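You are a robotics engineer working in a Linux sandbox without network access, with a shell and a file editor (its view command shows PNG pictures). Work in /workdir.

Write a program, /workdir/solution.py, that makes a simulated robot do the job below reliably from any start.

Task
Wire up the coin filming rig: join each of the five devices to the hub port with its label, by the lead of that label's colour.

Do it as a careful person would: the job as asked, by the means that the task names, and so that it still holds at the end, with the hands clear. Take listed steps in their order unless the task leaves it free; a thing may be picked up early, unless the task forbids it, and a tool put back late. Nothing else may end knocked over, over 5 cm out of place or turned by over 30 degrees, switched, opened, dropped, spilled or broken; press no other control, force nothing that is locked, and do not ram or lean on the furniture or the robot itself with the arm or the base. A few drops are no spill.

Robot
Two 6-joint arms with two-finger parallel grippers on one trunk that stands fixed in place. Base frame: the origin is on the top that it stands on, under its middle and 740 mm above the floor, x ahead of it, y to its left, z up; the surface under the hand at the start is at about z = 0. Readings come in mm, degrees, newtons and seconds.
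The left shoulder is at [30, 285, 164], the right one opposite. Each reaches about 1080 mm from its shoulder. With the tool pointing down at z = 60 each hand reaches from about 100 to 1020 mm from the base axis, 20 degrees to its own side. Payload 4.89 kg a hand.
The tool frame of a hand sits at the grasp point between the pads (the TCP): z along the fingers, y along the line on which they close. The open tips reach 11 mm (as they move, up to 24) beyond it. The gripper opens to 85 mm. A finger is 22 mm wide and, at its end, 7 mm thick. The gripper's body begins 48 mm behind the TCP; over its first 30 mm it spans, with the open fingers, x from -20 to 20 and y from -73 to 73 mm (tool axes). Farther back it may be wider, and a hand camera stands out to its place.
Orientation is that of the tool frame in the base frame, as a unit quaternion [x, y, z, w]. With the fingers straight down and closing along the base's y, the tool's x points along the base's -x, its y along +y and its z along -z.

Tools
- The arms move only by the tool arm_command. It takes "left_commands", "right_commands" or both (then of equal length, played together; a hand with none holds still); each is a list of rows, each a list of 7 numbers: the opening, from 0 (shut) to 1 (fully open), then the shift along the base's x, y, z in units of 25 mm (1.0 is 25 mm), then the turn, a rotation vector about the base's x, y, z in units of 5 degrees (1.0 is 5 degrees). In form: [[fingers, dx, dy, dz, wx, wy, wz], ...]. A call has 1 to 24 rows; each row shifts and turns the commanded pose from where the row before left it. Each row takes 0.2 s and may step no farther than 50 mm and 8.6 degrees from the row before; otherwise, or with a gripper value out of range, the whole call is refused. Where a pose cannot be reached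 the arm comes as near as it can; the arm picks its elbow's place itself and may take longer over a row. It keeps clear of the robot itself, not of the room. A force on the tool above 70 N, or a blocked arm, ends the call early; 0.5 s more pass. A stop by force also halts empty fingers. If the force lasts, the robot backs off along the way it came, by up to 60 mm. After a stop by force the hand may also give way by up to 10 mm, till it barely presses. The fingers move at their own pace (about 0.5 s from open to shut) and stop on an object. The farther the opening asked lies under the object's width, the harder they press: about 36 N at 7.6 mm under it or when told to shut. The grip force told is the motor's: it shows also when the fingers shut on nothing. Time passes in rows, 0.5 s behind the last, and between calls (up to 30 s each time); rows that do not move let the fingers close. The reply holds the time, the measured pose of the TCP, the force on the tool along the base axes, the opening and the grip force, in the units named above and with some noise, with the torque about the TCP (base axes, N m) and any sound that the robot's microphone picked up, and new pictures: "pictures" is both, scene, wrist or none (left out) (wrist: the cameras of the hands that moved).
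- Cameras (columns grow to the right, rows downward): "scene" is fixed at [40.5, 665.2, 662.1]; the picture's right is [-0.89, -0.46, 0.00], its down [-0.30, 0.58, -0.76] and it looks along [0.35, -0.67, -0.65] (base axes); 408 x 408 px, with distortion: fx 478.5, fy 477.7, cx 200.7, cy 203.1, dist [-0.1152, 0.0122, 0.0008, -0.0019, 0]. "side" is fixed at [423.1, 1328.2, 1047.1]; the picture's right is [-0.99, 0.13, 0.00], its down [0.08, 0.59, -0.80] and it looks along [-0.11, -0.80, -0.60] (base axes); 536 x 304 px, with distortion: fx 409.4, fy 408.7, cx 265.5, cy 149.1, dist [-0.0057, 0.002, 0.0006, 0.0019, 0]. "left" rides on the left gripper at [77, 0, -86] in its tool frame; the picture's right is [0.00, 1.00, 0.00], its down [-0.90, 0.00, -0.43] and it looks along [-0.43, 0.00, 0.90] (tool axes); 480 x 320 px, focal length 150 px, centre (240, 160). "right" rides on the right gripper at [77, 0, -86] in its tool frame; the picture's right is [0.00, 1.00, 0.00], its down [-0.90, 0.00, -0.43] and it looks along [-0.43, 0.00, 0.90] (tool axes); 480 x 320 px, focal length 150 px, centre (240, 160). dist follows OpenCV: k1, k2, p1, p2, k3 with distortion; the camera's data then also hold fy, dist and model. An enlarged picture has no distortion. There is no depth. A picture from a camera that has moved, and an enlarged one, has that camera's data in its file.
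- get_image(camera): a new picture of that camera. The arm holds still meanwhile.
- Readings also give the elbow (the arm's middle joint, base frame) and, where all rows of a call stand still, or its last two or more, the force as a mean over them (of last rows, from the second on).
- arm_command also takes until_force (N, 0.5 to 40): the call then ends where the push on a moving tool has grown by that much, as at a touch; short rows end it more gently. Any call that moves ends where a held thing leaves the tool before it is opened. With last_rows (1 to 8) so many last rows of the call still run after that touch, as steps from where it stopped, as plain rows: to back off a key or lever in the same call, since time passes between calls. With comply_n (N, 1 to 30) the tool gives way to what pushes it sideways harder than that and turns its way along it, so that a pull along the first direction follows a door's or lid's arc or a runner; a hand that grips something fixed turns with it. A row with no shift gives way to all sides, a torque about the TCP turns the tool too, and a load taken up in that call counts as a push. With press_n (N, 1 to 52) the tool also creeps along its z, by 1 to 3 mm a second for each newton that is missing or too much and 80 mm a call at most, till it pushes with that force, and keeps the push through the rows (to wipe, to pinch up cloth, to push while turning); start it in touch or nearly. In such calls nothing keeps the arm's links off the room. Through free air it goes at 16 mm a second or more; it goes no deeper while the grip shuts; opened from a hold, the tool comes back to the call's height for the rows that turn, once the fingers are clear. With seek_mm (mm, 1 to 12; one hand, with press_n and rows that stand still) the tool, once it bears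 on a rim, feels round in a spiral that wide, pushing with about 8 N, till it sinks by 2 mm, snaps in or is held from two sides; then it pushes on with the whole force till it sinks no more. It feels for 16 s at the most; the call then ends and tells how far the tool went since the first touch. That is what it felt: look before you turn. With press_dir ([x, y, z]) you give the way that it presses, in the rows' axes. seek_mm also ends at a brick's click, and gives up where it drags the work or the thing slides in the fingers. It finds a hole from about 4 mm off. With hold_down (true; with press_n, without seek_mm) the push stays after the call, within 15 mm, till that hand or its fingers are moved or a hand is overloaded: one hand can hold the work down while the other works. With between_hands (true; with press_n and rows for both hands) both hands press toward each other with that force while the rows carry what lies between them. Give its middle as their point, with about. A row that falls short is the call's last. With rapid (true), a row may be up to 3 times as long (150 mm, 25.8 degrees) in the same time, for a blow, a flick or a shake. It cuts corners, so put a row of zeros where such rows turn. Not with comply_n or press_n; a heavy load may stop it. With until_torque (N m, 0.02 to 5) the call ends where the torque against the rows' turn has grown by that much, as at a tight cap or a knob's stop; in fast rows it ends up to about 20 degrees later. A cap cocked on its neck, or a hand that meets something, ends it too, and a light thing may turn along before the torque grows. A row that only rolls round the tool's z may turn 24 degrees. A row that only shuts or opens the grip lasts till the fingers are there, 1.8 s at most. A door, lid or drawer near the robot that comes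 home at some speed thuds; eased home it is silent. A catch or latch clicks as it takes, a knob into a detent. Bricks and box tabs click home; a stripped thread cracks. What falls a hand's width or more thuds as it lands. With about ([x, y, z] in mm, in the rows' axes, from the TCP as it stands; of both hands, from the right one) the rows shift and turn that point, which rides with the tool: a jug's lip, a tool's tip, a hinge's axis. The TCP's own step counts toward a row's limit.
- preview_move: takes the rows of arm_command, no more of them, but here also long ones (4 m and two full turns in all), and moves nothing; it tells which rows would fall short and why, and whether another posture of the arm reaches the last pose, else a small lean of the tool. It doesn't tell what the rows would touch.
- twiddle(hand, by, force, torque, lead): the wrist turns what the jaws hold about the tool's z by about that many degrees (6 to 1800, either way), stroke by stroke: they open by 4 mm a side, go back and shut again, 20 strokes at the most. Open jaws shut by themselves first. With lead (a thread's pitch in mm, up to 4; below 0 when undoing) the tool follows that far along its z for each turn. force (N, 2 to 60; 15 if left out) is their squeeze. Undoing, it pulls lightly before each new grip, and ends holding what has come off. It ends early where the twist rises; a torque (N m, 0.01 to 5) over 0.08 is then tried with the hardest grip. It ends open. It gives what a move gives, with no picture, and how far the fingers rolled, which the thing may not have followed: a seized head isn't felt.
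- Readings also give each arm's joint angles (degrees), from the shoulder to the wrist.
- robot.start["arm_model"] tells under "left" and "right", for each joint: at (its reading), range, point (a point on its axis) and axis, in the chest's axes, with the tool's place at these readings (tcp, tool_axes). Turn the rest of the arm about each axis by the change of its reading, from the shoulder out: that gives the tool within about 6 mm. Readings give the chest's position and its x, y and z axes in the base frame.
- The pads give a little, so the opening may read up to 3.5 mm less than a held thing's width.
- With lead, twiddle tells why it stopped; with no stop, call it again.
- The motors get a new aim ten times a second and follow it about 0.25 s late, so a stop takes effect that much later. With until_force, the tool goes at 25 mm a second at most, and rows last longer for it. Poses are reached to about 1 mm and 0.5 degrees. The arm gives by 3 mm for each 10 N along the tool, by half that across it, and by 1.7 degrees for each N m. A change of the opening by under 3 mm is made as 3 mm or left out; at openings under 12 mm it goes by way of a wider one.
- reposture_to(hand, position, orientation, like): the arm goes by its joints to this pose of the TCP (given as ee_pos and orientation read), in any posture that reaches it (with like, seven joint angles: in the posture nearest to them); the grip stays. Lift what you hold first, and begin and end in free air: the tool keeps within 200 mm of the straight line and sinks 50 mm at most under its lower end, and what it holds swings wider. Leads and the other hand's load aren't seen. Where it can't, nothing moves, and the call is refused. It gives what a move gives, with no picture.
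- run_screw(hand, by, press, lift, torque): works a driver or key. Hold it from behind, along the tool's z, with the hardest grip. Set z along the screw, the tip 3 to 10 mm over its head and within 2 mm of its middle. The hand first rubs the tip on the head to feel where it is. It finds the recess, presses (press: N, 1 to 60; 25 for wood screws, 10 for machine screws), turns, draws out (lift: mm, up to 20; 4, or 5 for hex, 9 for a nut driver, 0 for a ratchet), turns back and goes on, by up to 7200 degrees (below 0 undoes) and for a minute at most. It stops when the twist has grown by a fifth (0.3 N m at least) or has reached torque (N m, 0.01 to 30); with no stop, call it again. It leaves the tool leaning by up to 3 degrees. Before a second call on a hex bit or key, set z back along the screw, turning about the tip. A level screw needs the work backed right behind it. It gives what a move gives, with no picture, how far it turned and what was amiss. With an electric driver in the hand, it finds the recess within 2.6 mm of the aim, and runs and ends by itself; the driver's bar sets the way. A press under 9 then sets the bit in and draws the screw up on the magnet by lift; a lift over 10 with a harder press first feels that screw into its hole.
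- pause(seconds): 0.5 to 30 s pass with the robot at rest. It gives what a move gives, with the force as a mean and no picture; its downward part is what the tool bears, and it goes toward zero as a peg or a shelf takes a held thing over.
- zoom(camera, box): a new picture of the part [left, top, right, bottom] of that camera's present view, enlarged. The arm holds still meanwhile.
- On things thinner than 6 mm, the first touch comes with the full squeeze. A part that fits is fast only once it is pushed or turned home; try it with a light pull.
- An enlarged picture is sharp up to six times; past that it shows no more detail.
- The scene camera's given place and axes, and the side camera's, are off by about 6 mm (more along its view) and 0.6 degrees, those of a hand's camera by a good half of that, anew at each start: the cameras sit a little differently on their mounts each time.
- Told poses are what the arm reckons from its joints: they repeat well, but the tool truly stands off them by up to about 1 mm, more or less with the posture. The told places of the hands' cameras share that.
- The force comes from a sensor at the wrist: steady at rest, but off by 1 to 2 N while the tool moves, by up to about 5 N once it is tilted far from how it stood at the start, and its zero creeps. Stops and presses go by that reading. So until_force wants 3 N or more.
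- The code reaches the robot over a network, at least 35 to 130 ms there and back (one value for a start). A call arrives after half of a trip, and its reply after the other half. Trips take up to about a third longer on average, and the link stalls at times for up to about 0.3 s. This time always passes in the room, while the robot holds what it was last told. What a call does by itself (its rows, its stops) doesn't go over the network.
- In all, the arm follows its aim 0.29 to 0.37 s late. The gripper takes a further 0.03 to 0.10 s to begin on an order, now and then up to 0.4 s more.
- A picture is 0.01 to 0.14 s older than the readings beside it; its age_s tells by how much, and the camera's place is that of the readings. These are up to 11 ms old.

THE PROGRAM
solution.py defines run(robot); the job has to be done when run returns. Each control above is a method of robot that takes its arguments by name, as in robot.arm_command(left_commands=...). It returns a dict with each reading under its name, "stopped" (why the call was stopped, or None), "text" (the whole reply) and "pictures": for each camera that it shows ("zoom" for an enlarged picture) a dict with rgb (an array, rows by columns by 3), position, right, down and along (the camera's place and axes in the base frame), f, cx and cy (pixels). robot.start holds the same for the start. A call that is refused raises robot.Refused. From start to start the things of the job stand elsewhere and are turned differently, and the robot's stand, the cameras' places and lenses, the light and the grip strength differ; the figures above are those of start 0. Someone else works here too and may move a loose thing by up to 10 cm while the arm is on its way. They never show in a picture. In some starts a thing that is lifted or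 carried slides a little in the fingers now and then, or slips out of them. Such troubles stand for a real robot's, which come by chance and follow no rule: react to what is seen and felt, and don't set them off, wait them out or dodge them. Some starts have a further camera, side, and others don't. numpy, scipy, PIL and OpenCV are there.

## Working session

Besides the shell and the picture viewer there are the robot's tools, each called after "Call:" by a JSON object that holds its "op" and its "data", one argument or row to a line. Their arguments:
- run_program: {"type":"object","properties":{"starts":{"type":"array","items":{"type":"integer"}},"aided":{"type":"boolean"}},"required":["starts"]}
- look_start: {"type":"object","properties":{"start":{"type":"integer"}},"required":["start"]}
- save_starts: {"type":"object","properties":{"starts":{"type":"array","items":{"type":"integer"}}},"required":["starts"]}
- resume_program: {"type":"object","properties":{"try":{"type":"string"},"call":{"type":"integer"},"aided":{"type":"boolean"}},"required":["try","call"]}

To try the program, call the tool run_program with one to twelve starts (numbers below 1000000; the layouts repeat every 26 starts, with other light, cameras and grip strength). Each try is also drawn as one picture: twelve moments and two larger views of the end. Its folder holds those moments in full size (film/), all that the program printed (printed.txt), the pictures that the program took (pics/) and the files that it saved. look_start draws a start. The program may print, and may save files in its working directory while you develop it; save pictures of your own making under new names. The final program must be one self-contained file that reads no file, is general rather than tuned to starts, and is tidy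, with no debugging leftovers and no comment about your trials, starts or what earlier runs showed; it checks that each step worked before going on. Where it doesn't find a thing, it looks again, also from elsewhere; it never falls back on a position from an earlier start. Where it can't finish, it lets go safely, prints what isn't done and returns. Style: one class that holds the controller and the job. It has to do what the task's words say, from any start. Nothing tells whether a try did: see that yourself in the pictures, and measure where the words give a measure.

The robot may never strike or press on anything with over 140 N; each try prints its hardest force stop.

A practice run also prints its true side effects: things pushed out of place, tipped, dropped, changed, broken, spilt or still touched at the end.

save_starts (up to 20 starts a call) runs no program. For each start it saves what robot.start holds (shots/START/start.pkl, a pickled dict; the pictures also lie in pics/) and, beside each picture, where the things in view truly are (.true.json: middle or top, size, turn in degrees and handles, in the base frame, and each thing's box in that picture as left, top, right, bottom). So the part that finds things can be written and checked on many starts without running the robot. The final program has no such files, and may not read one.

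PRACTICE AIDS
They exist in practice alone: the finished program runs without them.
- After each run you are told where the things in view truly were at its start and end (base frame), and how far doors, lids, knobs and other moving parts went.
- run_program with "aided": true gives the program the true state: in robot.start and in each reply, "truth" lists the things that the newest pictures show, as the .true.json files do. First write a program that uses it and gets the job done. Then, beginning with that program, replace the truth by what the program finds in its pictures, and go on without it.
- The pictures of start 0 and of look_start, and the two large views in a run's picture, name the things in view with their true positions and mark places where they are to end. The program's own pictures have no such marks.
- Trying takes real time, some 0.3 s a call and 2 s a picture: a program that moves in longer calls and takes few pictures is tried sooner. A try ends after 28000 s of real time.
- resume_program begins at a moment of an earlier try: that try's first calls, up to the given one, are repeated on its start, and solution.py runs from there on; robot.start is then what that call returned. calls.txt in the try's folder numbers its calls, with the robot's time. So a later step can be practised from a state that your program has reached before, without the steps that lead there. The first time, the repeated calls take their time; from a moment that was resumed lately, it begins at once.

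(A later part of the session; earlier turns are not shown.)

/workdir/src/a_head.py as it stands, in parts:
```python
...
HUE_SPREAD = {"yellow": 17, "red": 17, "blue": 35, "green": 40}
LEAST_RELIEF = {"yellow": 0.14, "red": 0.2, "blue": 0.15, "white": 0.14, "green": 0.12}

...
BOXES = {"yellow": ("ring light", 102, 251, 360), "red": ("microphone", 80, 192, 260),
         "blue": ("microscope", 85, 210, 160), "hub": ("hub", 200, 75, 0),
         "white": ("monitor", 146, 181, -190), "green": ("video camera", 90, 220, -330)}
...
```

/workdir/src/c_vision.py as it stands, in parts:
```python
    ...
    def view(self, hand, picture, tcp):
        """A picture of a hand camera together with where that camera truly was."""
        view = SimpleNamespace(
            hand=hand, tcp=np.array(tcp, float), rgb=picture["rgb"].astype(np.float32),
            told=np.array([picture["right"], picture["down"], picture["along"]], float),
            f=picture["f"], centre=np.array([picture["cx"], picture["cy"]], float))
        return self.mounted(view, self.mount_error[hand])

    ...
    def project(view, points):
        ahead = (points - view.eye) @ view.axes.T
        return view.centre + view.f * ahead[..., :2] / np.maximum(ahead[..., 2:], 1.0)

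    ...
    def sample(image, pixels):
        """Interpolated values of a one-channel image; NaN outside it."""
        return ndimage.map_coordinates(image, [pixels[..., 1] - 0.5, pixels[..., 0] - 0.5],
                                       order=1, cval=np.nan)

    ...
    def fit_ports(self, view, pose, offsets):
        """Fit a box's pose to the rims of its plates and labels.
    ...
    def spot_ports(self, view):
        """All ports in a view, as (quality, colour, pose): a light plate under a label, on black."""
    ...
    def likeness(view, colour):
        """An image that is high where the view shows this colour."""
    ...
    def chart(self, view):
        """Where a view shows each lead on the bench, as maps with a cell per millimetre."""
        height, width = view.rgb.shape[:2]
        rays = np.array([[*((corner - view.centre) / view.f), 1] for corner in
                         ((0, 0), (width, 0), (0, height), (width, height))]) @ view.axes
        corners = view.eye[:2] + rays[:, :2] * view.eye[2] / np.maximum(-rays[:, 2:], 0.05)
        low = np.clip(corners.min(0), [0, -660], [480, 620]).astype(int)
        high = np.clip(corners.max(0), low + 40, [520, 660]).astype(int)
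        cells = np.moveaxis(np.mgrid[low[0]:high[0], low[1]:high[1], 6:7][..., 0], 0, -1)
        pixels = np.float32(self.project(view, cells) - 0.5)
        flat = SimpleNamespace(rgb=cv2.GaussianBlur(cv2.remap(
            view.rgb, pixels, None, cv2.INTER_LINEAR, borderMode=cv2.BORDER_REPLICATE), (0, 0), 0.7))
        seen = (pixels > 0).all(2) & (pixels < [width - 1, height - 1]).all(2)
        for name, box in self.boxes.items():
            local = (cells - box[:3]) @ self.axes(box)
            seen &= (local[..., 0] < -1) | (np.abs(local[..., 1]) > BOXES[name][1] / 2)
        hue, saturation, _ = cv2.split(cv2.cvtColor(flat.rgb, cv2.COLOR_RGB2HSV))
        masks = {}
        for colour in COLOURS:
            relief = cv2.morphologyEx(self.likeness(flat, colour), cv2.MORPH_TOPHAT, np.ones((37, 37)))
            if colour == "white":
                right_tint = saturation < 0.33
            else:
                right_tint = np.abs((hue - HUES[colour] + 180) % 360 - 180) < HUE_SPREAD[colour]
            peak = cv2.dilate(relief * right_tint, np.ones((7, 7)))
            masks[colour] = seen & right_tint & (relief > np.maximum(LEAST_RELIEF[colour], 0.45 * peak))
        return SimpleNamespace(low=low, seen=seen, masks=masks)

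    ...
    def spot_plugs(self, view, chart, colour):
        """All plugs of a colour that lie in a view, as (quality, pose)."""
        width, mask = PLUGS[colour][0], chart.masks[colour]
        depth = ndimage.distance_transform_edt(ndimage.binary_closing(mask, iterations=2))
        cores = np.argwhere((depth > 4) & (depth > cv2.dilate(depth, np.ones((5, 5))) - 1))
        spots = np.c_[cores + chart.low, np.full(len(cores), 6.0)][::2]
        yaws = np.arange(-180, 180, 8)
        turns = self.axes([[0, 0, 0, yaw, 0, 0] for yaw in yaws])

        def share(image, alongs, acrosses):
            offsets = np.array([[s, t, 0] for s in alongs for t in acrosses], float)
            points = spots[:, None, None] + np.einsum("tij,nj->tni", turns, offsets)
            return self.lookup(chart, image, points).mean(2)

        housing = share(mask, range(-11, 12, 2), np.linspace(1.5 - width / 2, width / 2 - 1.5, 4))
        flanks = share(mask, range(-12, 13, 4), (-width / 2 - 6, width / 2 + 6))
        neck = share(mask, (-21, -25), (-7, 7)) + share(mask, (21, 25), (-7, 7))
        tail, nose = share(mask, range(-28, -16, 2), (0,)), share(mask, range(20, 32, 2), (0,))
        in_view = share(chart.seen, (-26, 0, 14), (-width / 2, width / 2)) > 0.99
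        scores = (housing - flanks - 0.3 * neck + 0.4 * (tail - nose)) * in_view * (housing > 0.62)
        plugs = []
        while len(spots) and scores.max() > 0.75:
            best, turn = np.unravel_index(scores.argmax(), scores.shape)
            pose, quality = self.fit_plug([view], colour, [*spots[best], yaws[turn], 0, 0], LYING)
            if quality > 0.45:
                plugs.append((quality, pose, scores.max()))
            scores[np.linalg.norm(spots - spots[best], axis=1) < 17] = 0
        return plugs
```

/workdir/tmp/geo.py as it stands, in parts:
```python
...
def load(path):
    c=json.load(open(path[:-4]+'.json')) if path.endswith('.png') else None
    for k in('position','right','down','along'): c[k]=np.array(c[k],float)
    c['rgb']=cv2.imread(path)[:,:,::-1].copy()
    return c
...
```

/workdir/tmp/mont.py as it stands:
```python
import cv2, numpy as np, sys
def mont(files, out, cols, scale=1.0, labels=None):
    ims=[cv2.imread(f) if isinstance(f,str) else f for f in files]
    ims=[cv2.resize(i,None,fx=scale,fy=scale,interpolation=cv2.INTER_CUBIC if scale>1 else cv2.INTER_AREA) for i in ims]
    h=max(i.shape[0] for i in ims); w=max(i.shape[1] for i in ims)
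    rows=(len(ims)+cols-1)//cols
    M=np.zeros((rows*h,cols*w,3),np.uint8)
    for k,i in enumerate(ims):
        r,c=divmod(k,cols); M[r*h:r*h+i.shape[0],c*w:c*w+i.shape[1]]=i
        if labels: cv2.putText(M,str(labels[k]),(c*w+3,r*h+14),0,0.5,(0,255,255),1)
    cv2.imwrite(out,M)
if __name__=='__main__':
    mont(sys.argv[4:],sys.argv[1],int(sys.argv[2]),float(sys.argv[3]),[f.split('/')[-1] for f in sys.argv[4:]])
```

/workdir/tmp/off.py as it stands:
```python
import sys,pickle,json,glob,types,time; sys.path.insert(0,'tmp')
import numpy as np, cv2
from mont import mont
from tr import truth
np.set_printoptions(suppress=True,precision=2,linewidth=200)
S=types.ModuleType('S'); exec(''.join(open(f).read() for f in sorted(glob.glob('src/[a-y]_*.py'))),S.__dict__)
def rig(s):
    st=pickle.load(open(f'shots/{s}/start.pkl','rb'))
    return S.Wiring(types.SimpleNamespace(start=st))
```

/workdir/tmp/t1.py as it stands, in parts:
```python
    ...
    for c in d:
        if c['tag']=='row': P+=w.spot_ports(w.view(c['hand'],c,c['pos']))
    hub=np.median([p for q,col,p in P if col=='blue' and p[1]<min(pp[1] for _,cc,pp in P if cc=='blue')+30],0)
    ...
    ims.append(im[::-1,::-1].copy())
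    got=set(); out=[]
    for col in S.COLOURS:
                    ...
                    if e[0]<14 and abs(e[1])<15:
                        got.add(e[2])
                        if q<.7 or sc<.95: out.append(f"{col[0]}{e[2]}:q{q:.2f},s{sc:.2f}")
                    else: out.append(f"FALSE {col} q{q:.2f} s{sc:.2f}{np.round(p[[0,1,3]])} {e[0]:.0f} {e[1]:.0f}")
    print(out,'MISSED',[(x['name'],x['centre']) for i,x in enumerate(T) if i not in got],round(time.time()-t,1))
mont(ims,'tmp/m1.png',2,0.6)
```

View /workdir/tmp/m1.png

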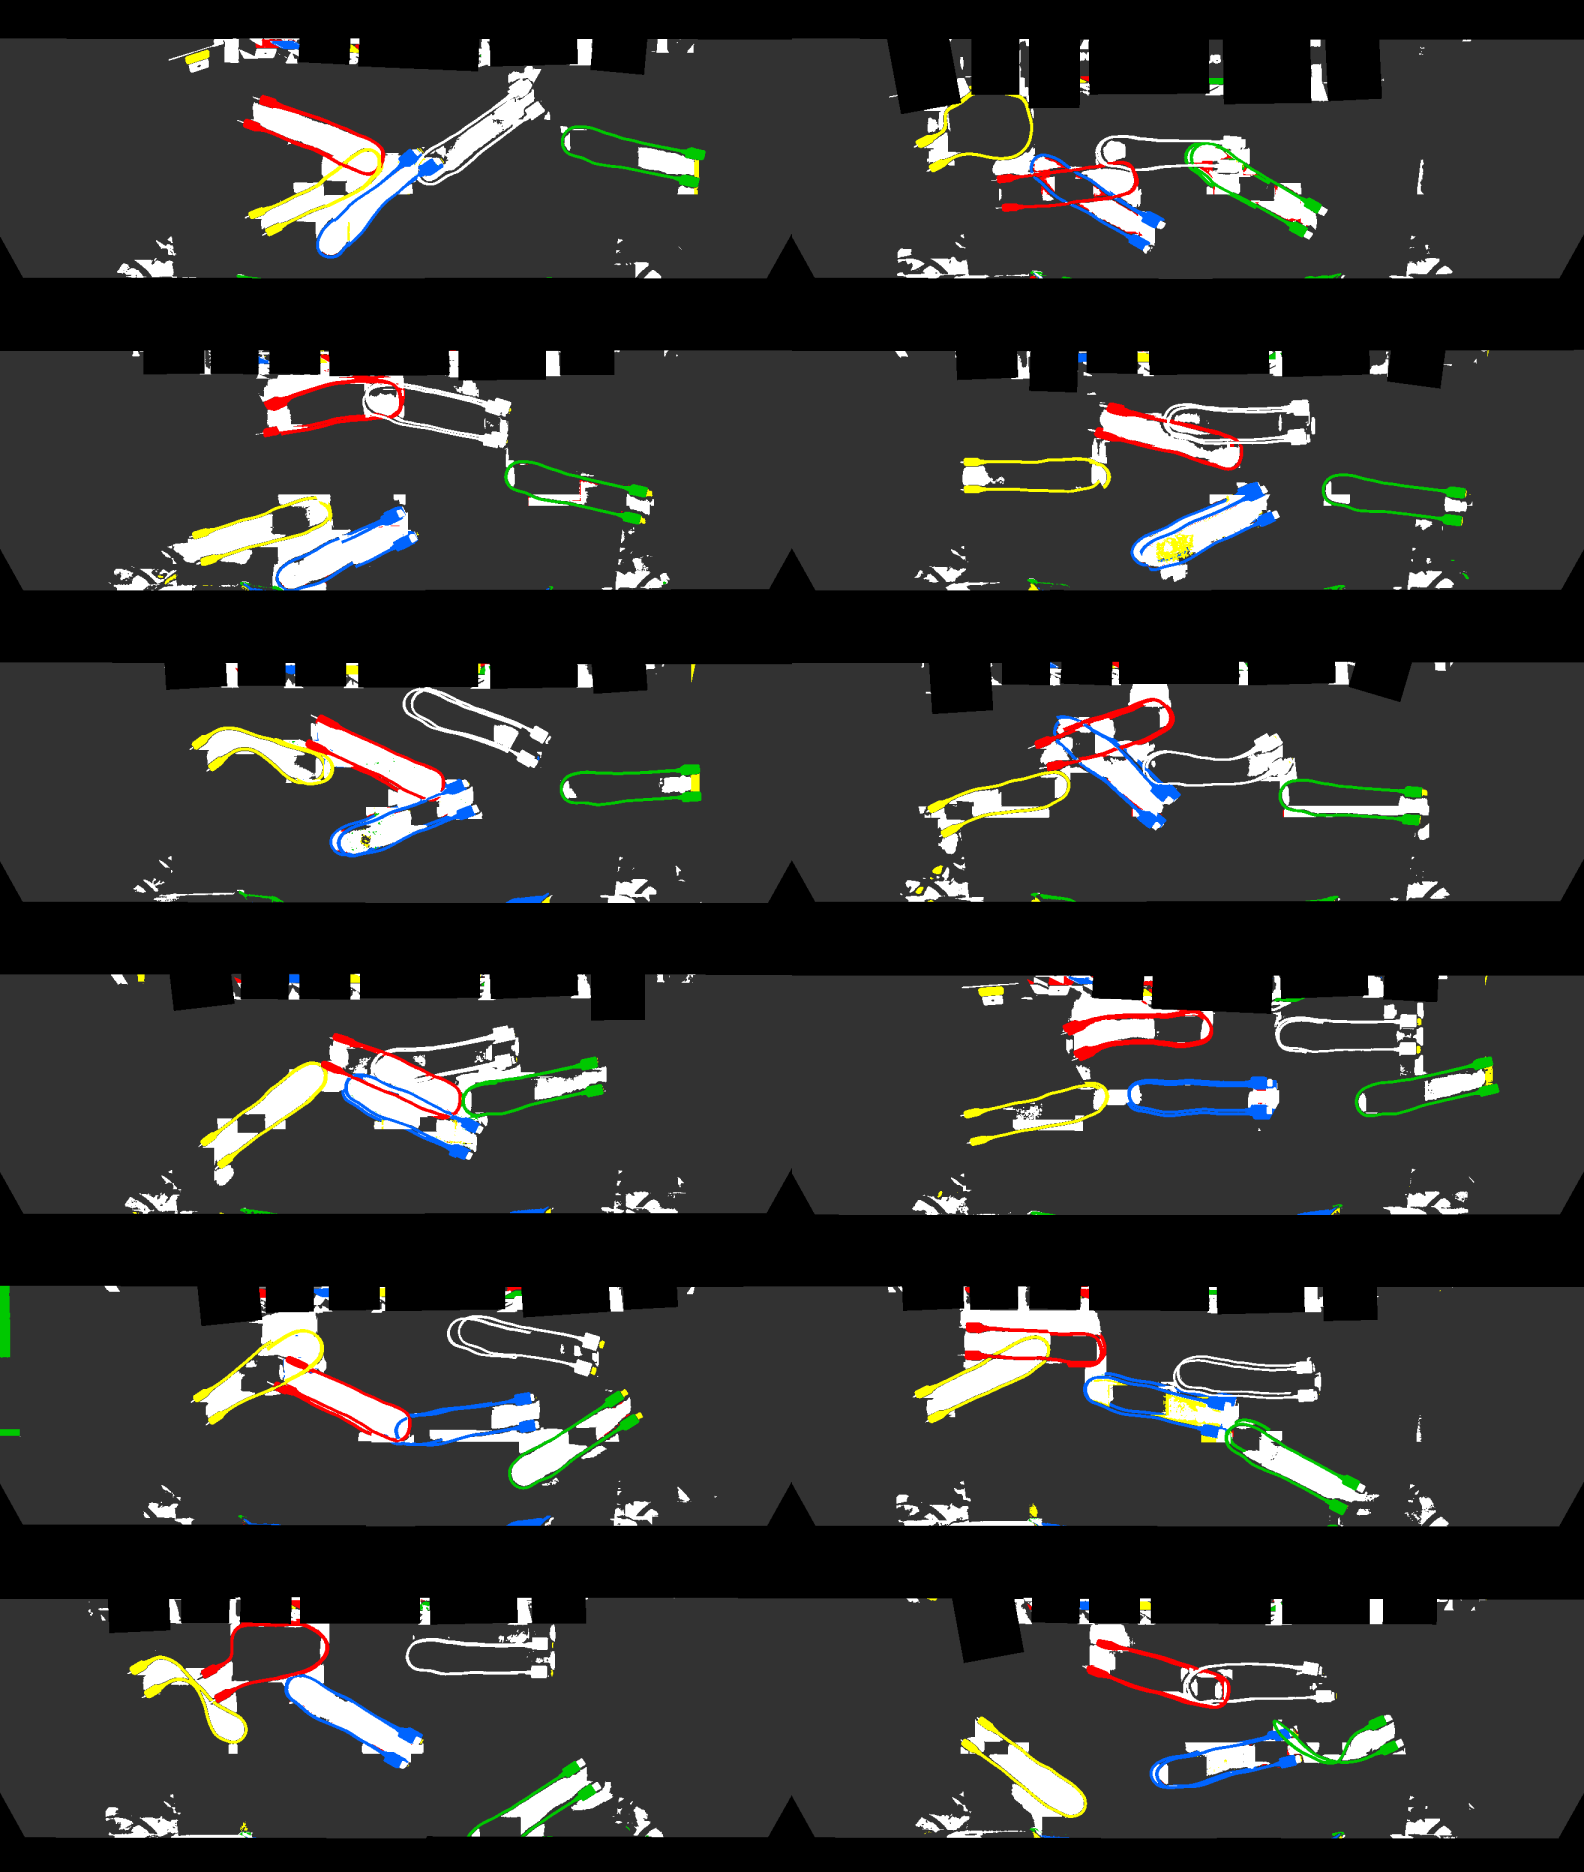

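```bash
cd /workdir; python3 - <<'E'
s=open('src/c_vision.py').read()
s=s.replace('''            relief = cv2.morphologyEx(self.likeness(flat, colour), cv2.MORPH_TOPHAT, np.ones((37, 37)))
''','''            level = self.likeness(flat, colour)
            level -= level.min()
            relief = level - cv2.medianBlur(np.uint8(np.minimum(level * 150, 255)), 71) / 150
''')
s=s.replace('''(housing > 0.62)''','''(housing > 0.7)''')
s=s.replace('''            scores[np.linalg.norm(spots - spots[best], axis=1) < 17] = 0
''','''            apart = np.abs((spots - spots[best]) @ turns[turn])
            scores[(apart[:, 0] < 26) & (apart[:, 1] < width)] = 0
''')
s=s.replace('''            seen &= (local[..., 0] < -1) | (np.abs(local[..., 1]) > BOXES[name][1] / 2)''','''            seen &= (local[..., 0] < -1) | (np.abs(local[..., 1]) > BOXES[name][1] / 2 + 12)''')
open('src/c_vision.py','w').write(s)
s=open('src/a_head.py').read()
s=s.replace('"white": 0.14','"white": 0.17')
open('src/a_head.py','w').write(s)
s=open('tmp/t1.py').read()
s=s.replace("if c['tag']=='row': P","if c['tag'] in('row','mat'): P").replace("if q<.7 or sc<.95: out","if 0: out").replace("got.add(e[2])","got.add(e[2]); best[e[2]]=max(best.get(e[2],0),round(float(q+sc),1))").replace("got=set();","got=set(); best={};").replace("print(out,","print(sorted(best.values())[:3],out,")
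open('tmp/t1.py','w').write(s)
E
python3 tmp/t1.py 0 1 2 3 4 5 6 7 8 9 10 11 | grep -v '^{'
```

```text
== 0
[2.2, 2.4, 2.4] [] MISSED [] 2.2
== 1
[2.0, 2.3, 2.4] [] MISSED [] 2.2
== 2
[2.2, 2.2, 2.3] ['FALSE green q0.76 s0.99[ 176. -394.   76.] 1 -180', 'FALSE green q0.91 s1.00[ 221. -404.   77.] 1 -179'] MISSED [] 2.2
== 3
[2.2, 2.3, 2.4] [] MISSED [] 2.2
== 4
[1.9, 2.2, 2.3] ['FALSE blue q0.56 s0.98[ 204. -115.  113.] 2 -179', 'FALSE green q1.00 s1.40[ 231. -493.  -87.] 999 0', 'FALSE green q1.00 s1.40[ 277. -491.  -86.] 999 0'] MISSED [] 2.1
== 5
[2.3, 2.4, 2.4] ['FALSE yellow q1.00 s1.00[174. 398. -62.] 3 -180', 'FALSE white q0.86 s0.99[ 321. -128.  120.] 8 -180'] MISSED [] 1.7
== 6
[2.2, 2.3, 2.4] [] MISSED [('blue plug', [201.0, -124.0, 6.0])] 1.7
== 7
[2.0, 2.2, 2.4] ['FALSE red q0.59 s1.06[328. 158. 124.] 15 11', 'FALSE red q0.61 s1.25[446. 202. -90.] 83 157', 'FALSE blue q0.49 s0.85[ 280. -122. -180.] 8 -89', 'FALSE white q0.50 s0.85[428. 216. 120.] 586 -149'] MISSED [] 1.8
== 8
[1.8, 2.3, 2.4] ['FALSE red q0.55 s1.15[319. 161.  47.] 12 -18', 'FALSE green q0.55 s0.82[218. 637. 180.] 1004 -123'] MISSED [] 1.6
== 9
[2.4, 2.4, 2.4] [] MISSED [] 1.5
== 10
[1.9, 2.4, 2.4] ['FALSE yellow q0.64 s1.10[ 301.  325. -149.] 81 90', 'FALSE yellow q0.82 s0.94[300. 405. -59.] 2 -180'] MISSED [] 1.6
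== 11
[1.5, 2.3, 2.4] ['FALSE yellow q0.98 s0.95[ 210.  365. -127.] 4 179'] MISSED [('blue plug', [229.0, -157.0, 6.0]), ('green plug', [208.0, -337.0, 6.0])] 1.6
```

View /workdir/tmp/m1.png

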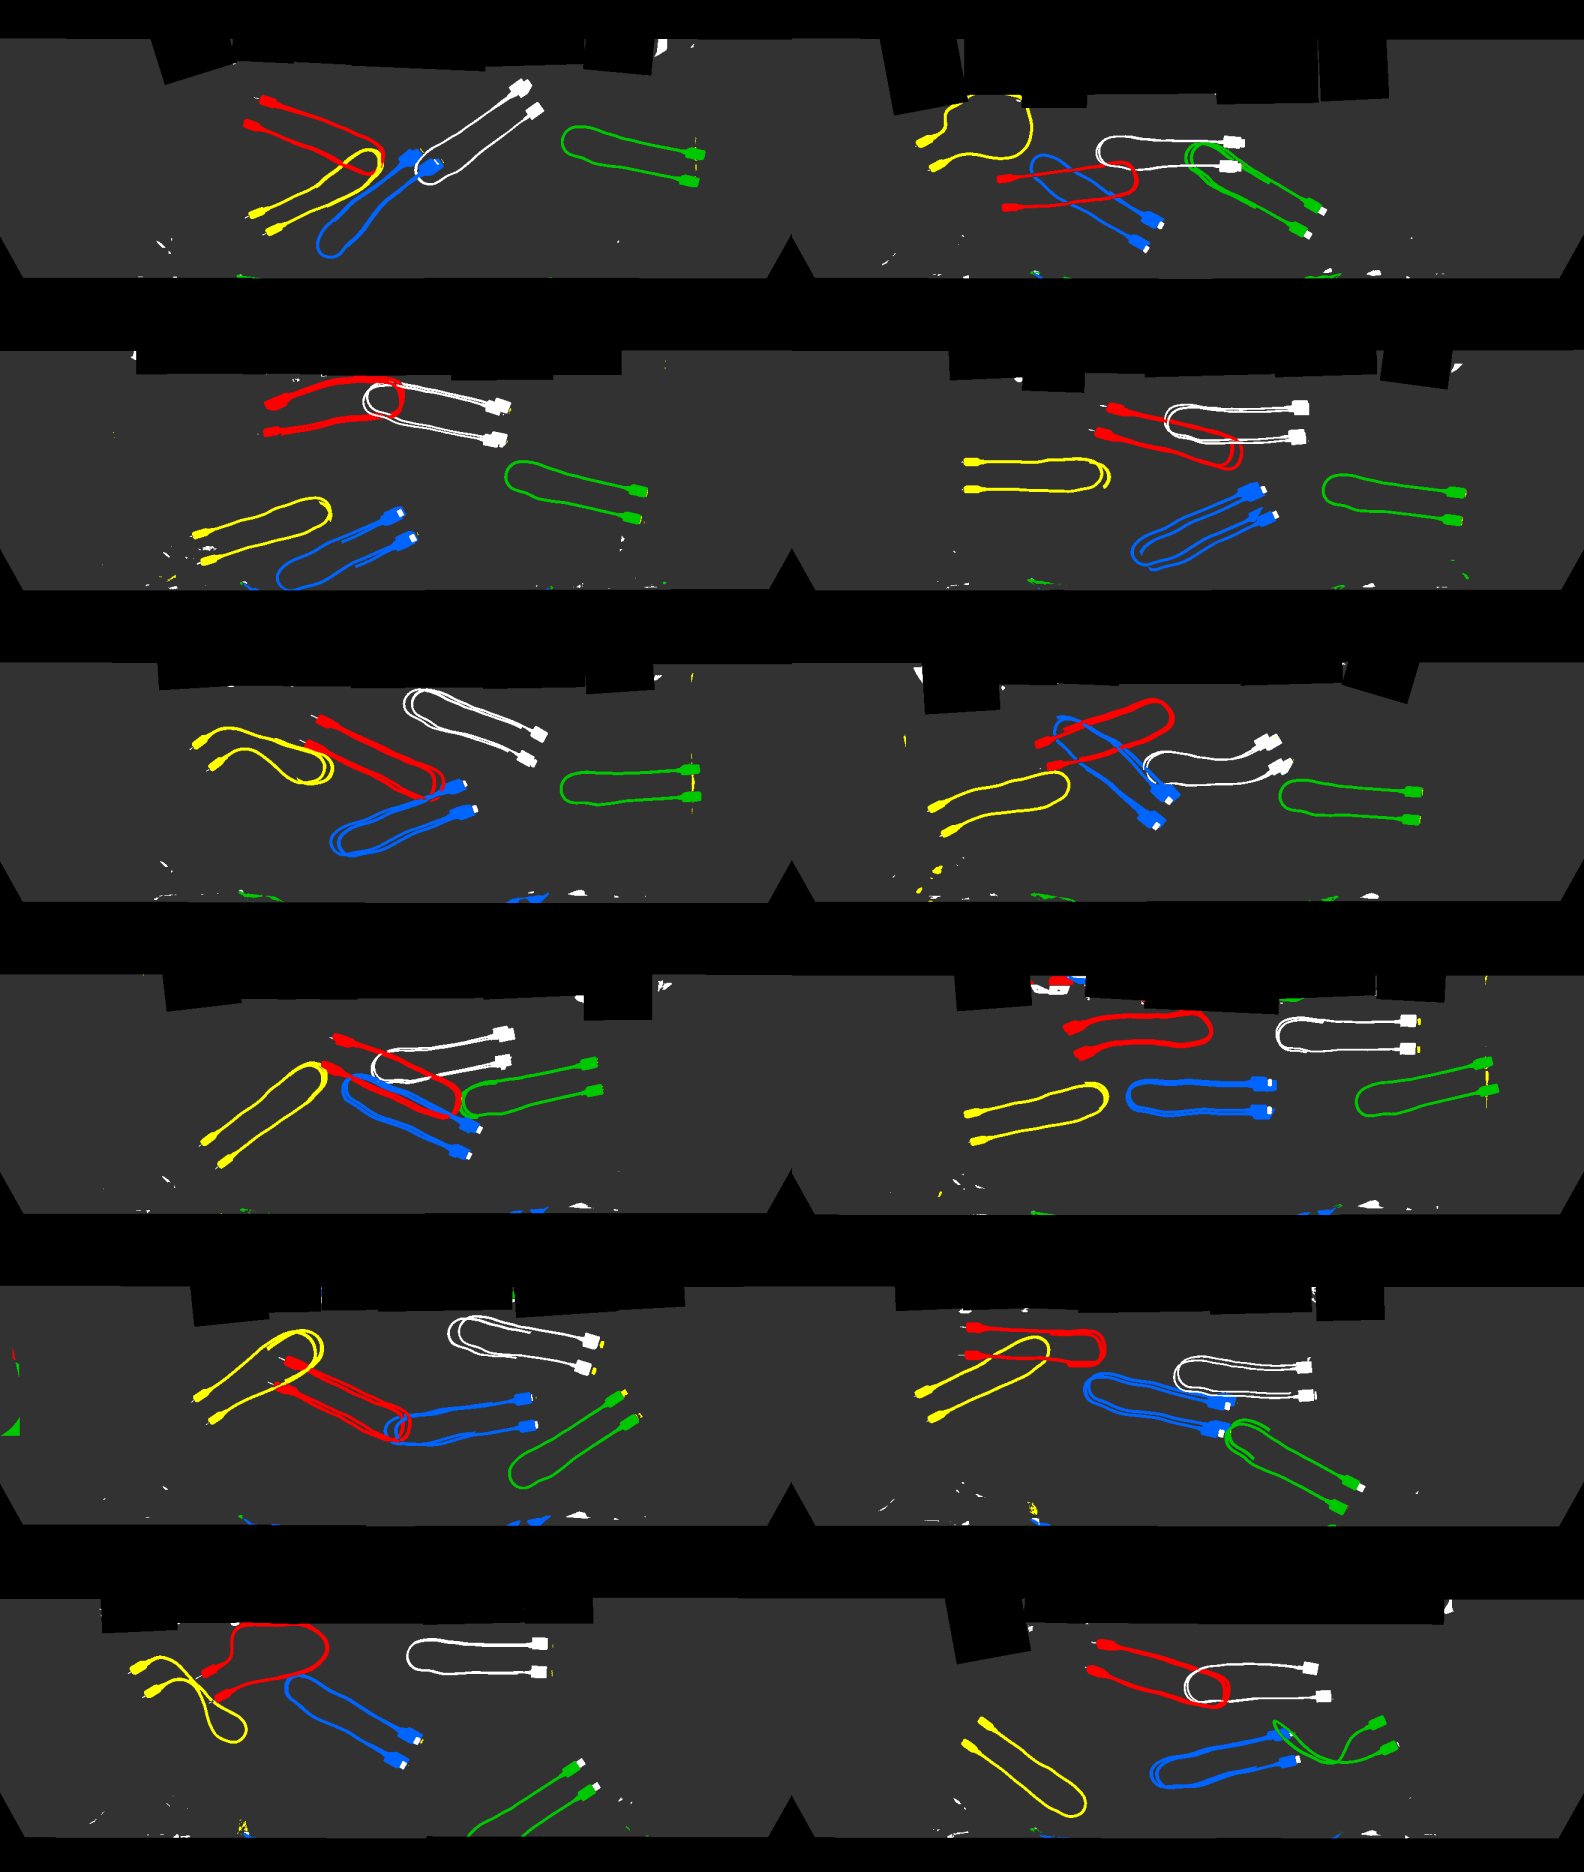

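```bash
cd /workdir; cat > tmp/t2.py <<'E'
import sys; sys.path.insert(0,'tmp')
from off import *
ims=[]
for s in (0,7):
    d=pickle.load(open(f'runs/009_start{s}/data.pkl','rb'))
    ims+=[[c for c in d if c['tag']=='row'][1]['rgb'][::-1,::-1,::-1].copy()]
for s in range(26):
    st=pickle.load(open(f'shots/{s}/start.pkl','rb'))
    print(s,list(st['pictures'])[-1],st['left_orientation'][1],st['right_orientation'][1],round(st['left_ee_pos'][2]),round(st['right_ee_pos'][2]),end=' | ')
    if s in(1,9,13,22) and 'side' in st['pictures']: ims.append(st['pictures']['side']['rgb'][:,:,::-1].copy())
mont(ims,'tmp/m1.png',3,1)
E
python3 tmp/t2.py
```

```text
0 side 1.0 1.0 342 351 | 1 side 1.0 1.0 355 322 | 2 side 1.0 1.0 293 262 | 3 side 1.0 1.0 363 366 | 4 side 1.0 1.0 349 334 | 5 side 1.0 1.0 317 296 | 6 side 1.0 1.0 355 259 | 7 side 1.0 1.0 350 356 | 8 side 1.0 1.0 289 286 | 9 side 1.0 1.0 268 348 | 10 side 1.0 1.0 356 343 | 11 side 1.0 1.0 261 321 | 12 side 1.0 1.0 294 307 | 13 side 1.0 1.0 268 269 | 14 side 1.0 1.0 261 282 | 15 side 1.0 1.0 348 270 | 16 side 1.0 1.0 306 359 | 17 side 1.0 1.0 310 288 | 18 side 1.0 1.0 339 336 | 19 side 1.0 1.0 313 334 | 20 side 1.0 1.0 327 332 | 21 side 1.0 1.0 290 264 | 22 side 1.0 1.0 343 277 | 23 side 1.0 1.0 264 290 | 24 side 1.0 1.0 346 312 | 25 side 1.0 1.0 366 273 | 
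```

View /workdir/tmp/m1.png

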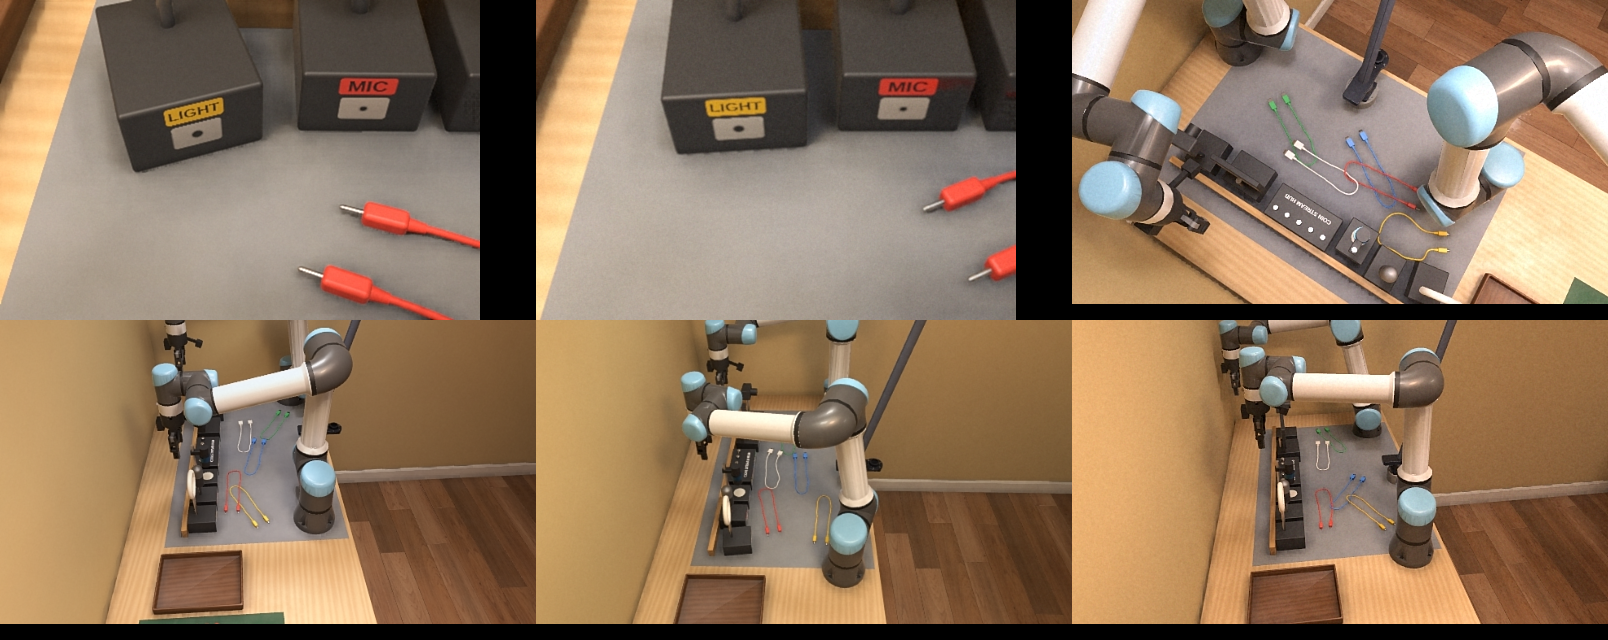

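```bash
cd /workdir; cat > tmp/t2.py <<'E'
import sys; sys.path.insert(0,'tmp')
from off import *
w=rig(0); d=pickle.load(open(f'runs/009_start0/data.pkl','rb'))
c=[c for c in d if c['tag']=='row'][1]; v=w.view('left',c,c['pos'])
for g in ([415,220,26,0,0,0],[395,325,26,18,0,0]):
    p,q,e=w.fit_ports(v,g,[0]); print(p,q)
    image = cv2.GaussianBlur(np.log(v.rgb.max(2) + 25), (0, 0), 0.8)
    print([round(float(w.sample(image,w.project(v,np.array([p[:3]+[0,0,z]])))[0]),2) for z in (-7,7,-15,30.5)])
print(len(w.spot_ports(v)))
c=[c for c in d if c['tag']=='row'][1]; print(c['position'],v.eye)
E
python3 tmp/t2.py
```

```text
[416.03 221.59  26.    -2.75   0.     0.  ] 0.6875
[5.1, 5.17, 4.23, 4.62]
[396.29 325.29  26.    17.08   0.     0.  ] 0.671875
[5.06, 5.16, 4.29, 4.63]
0
[193.5 286.  294.5] [193.21 286.22 294.73]
```

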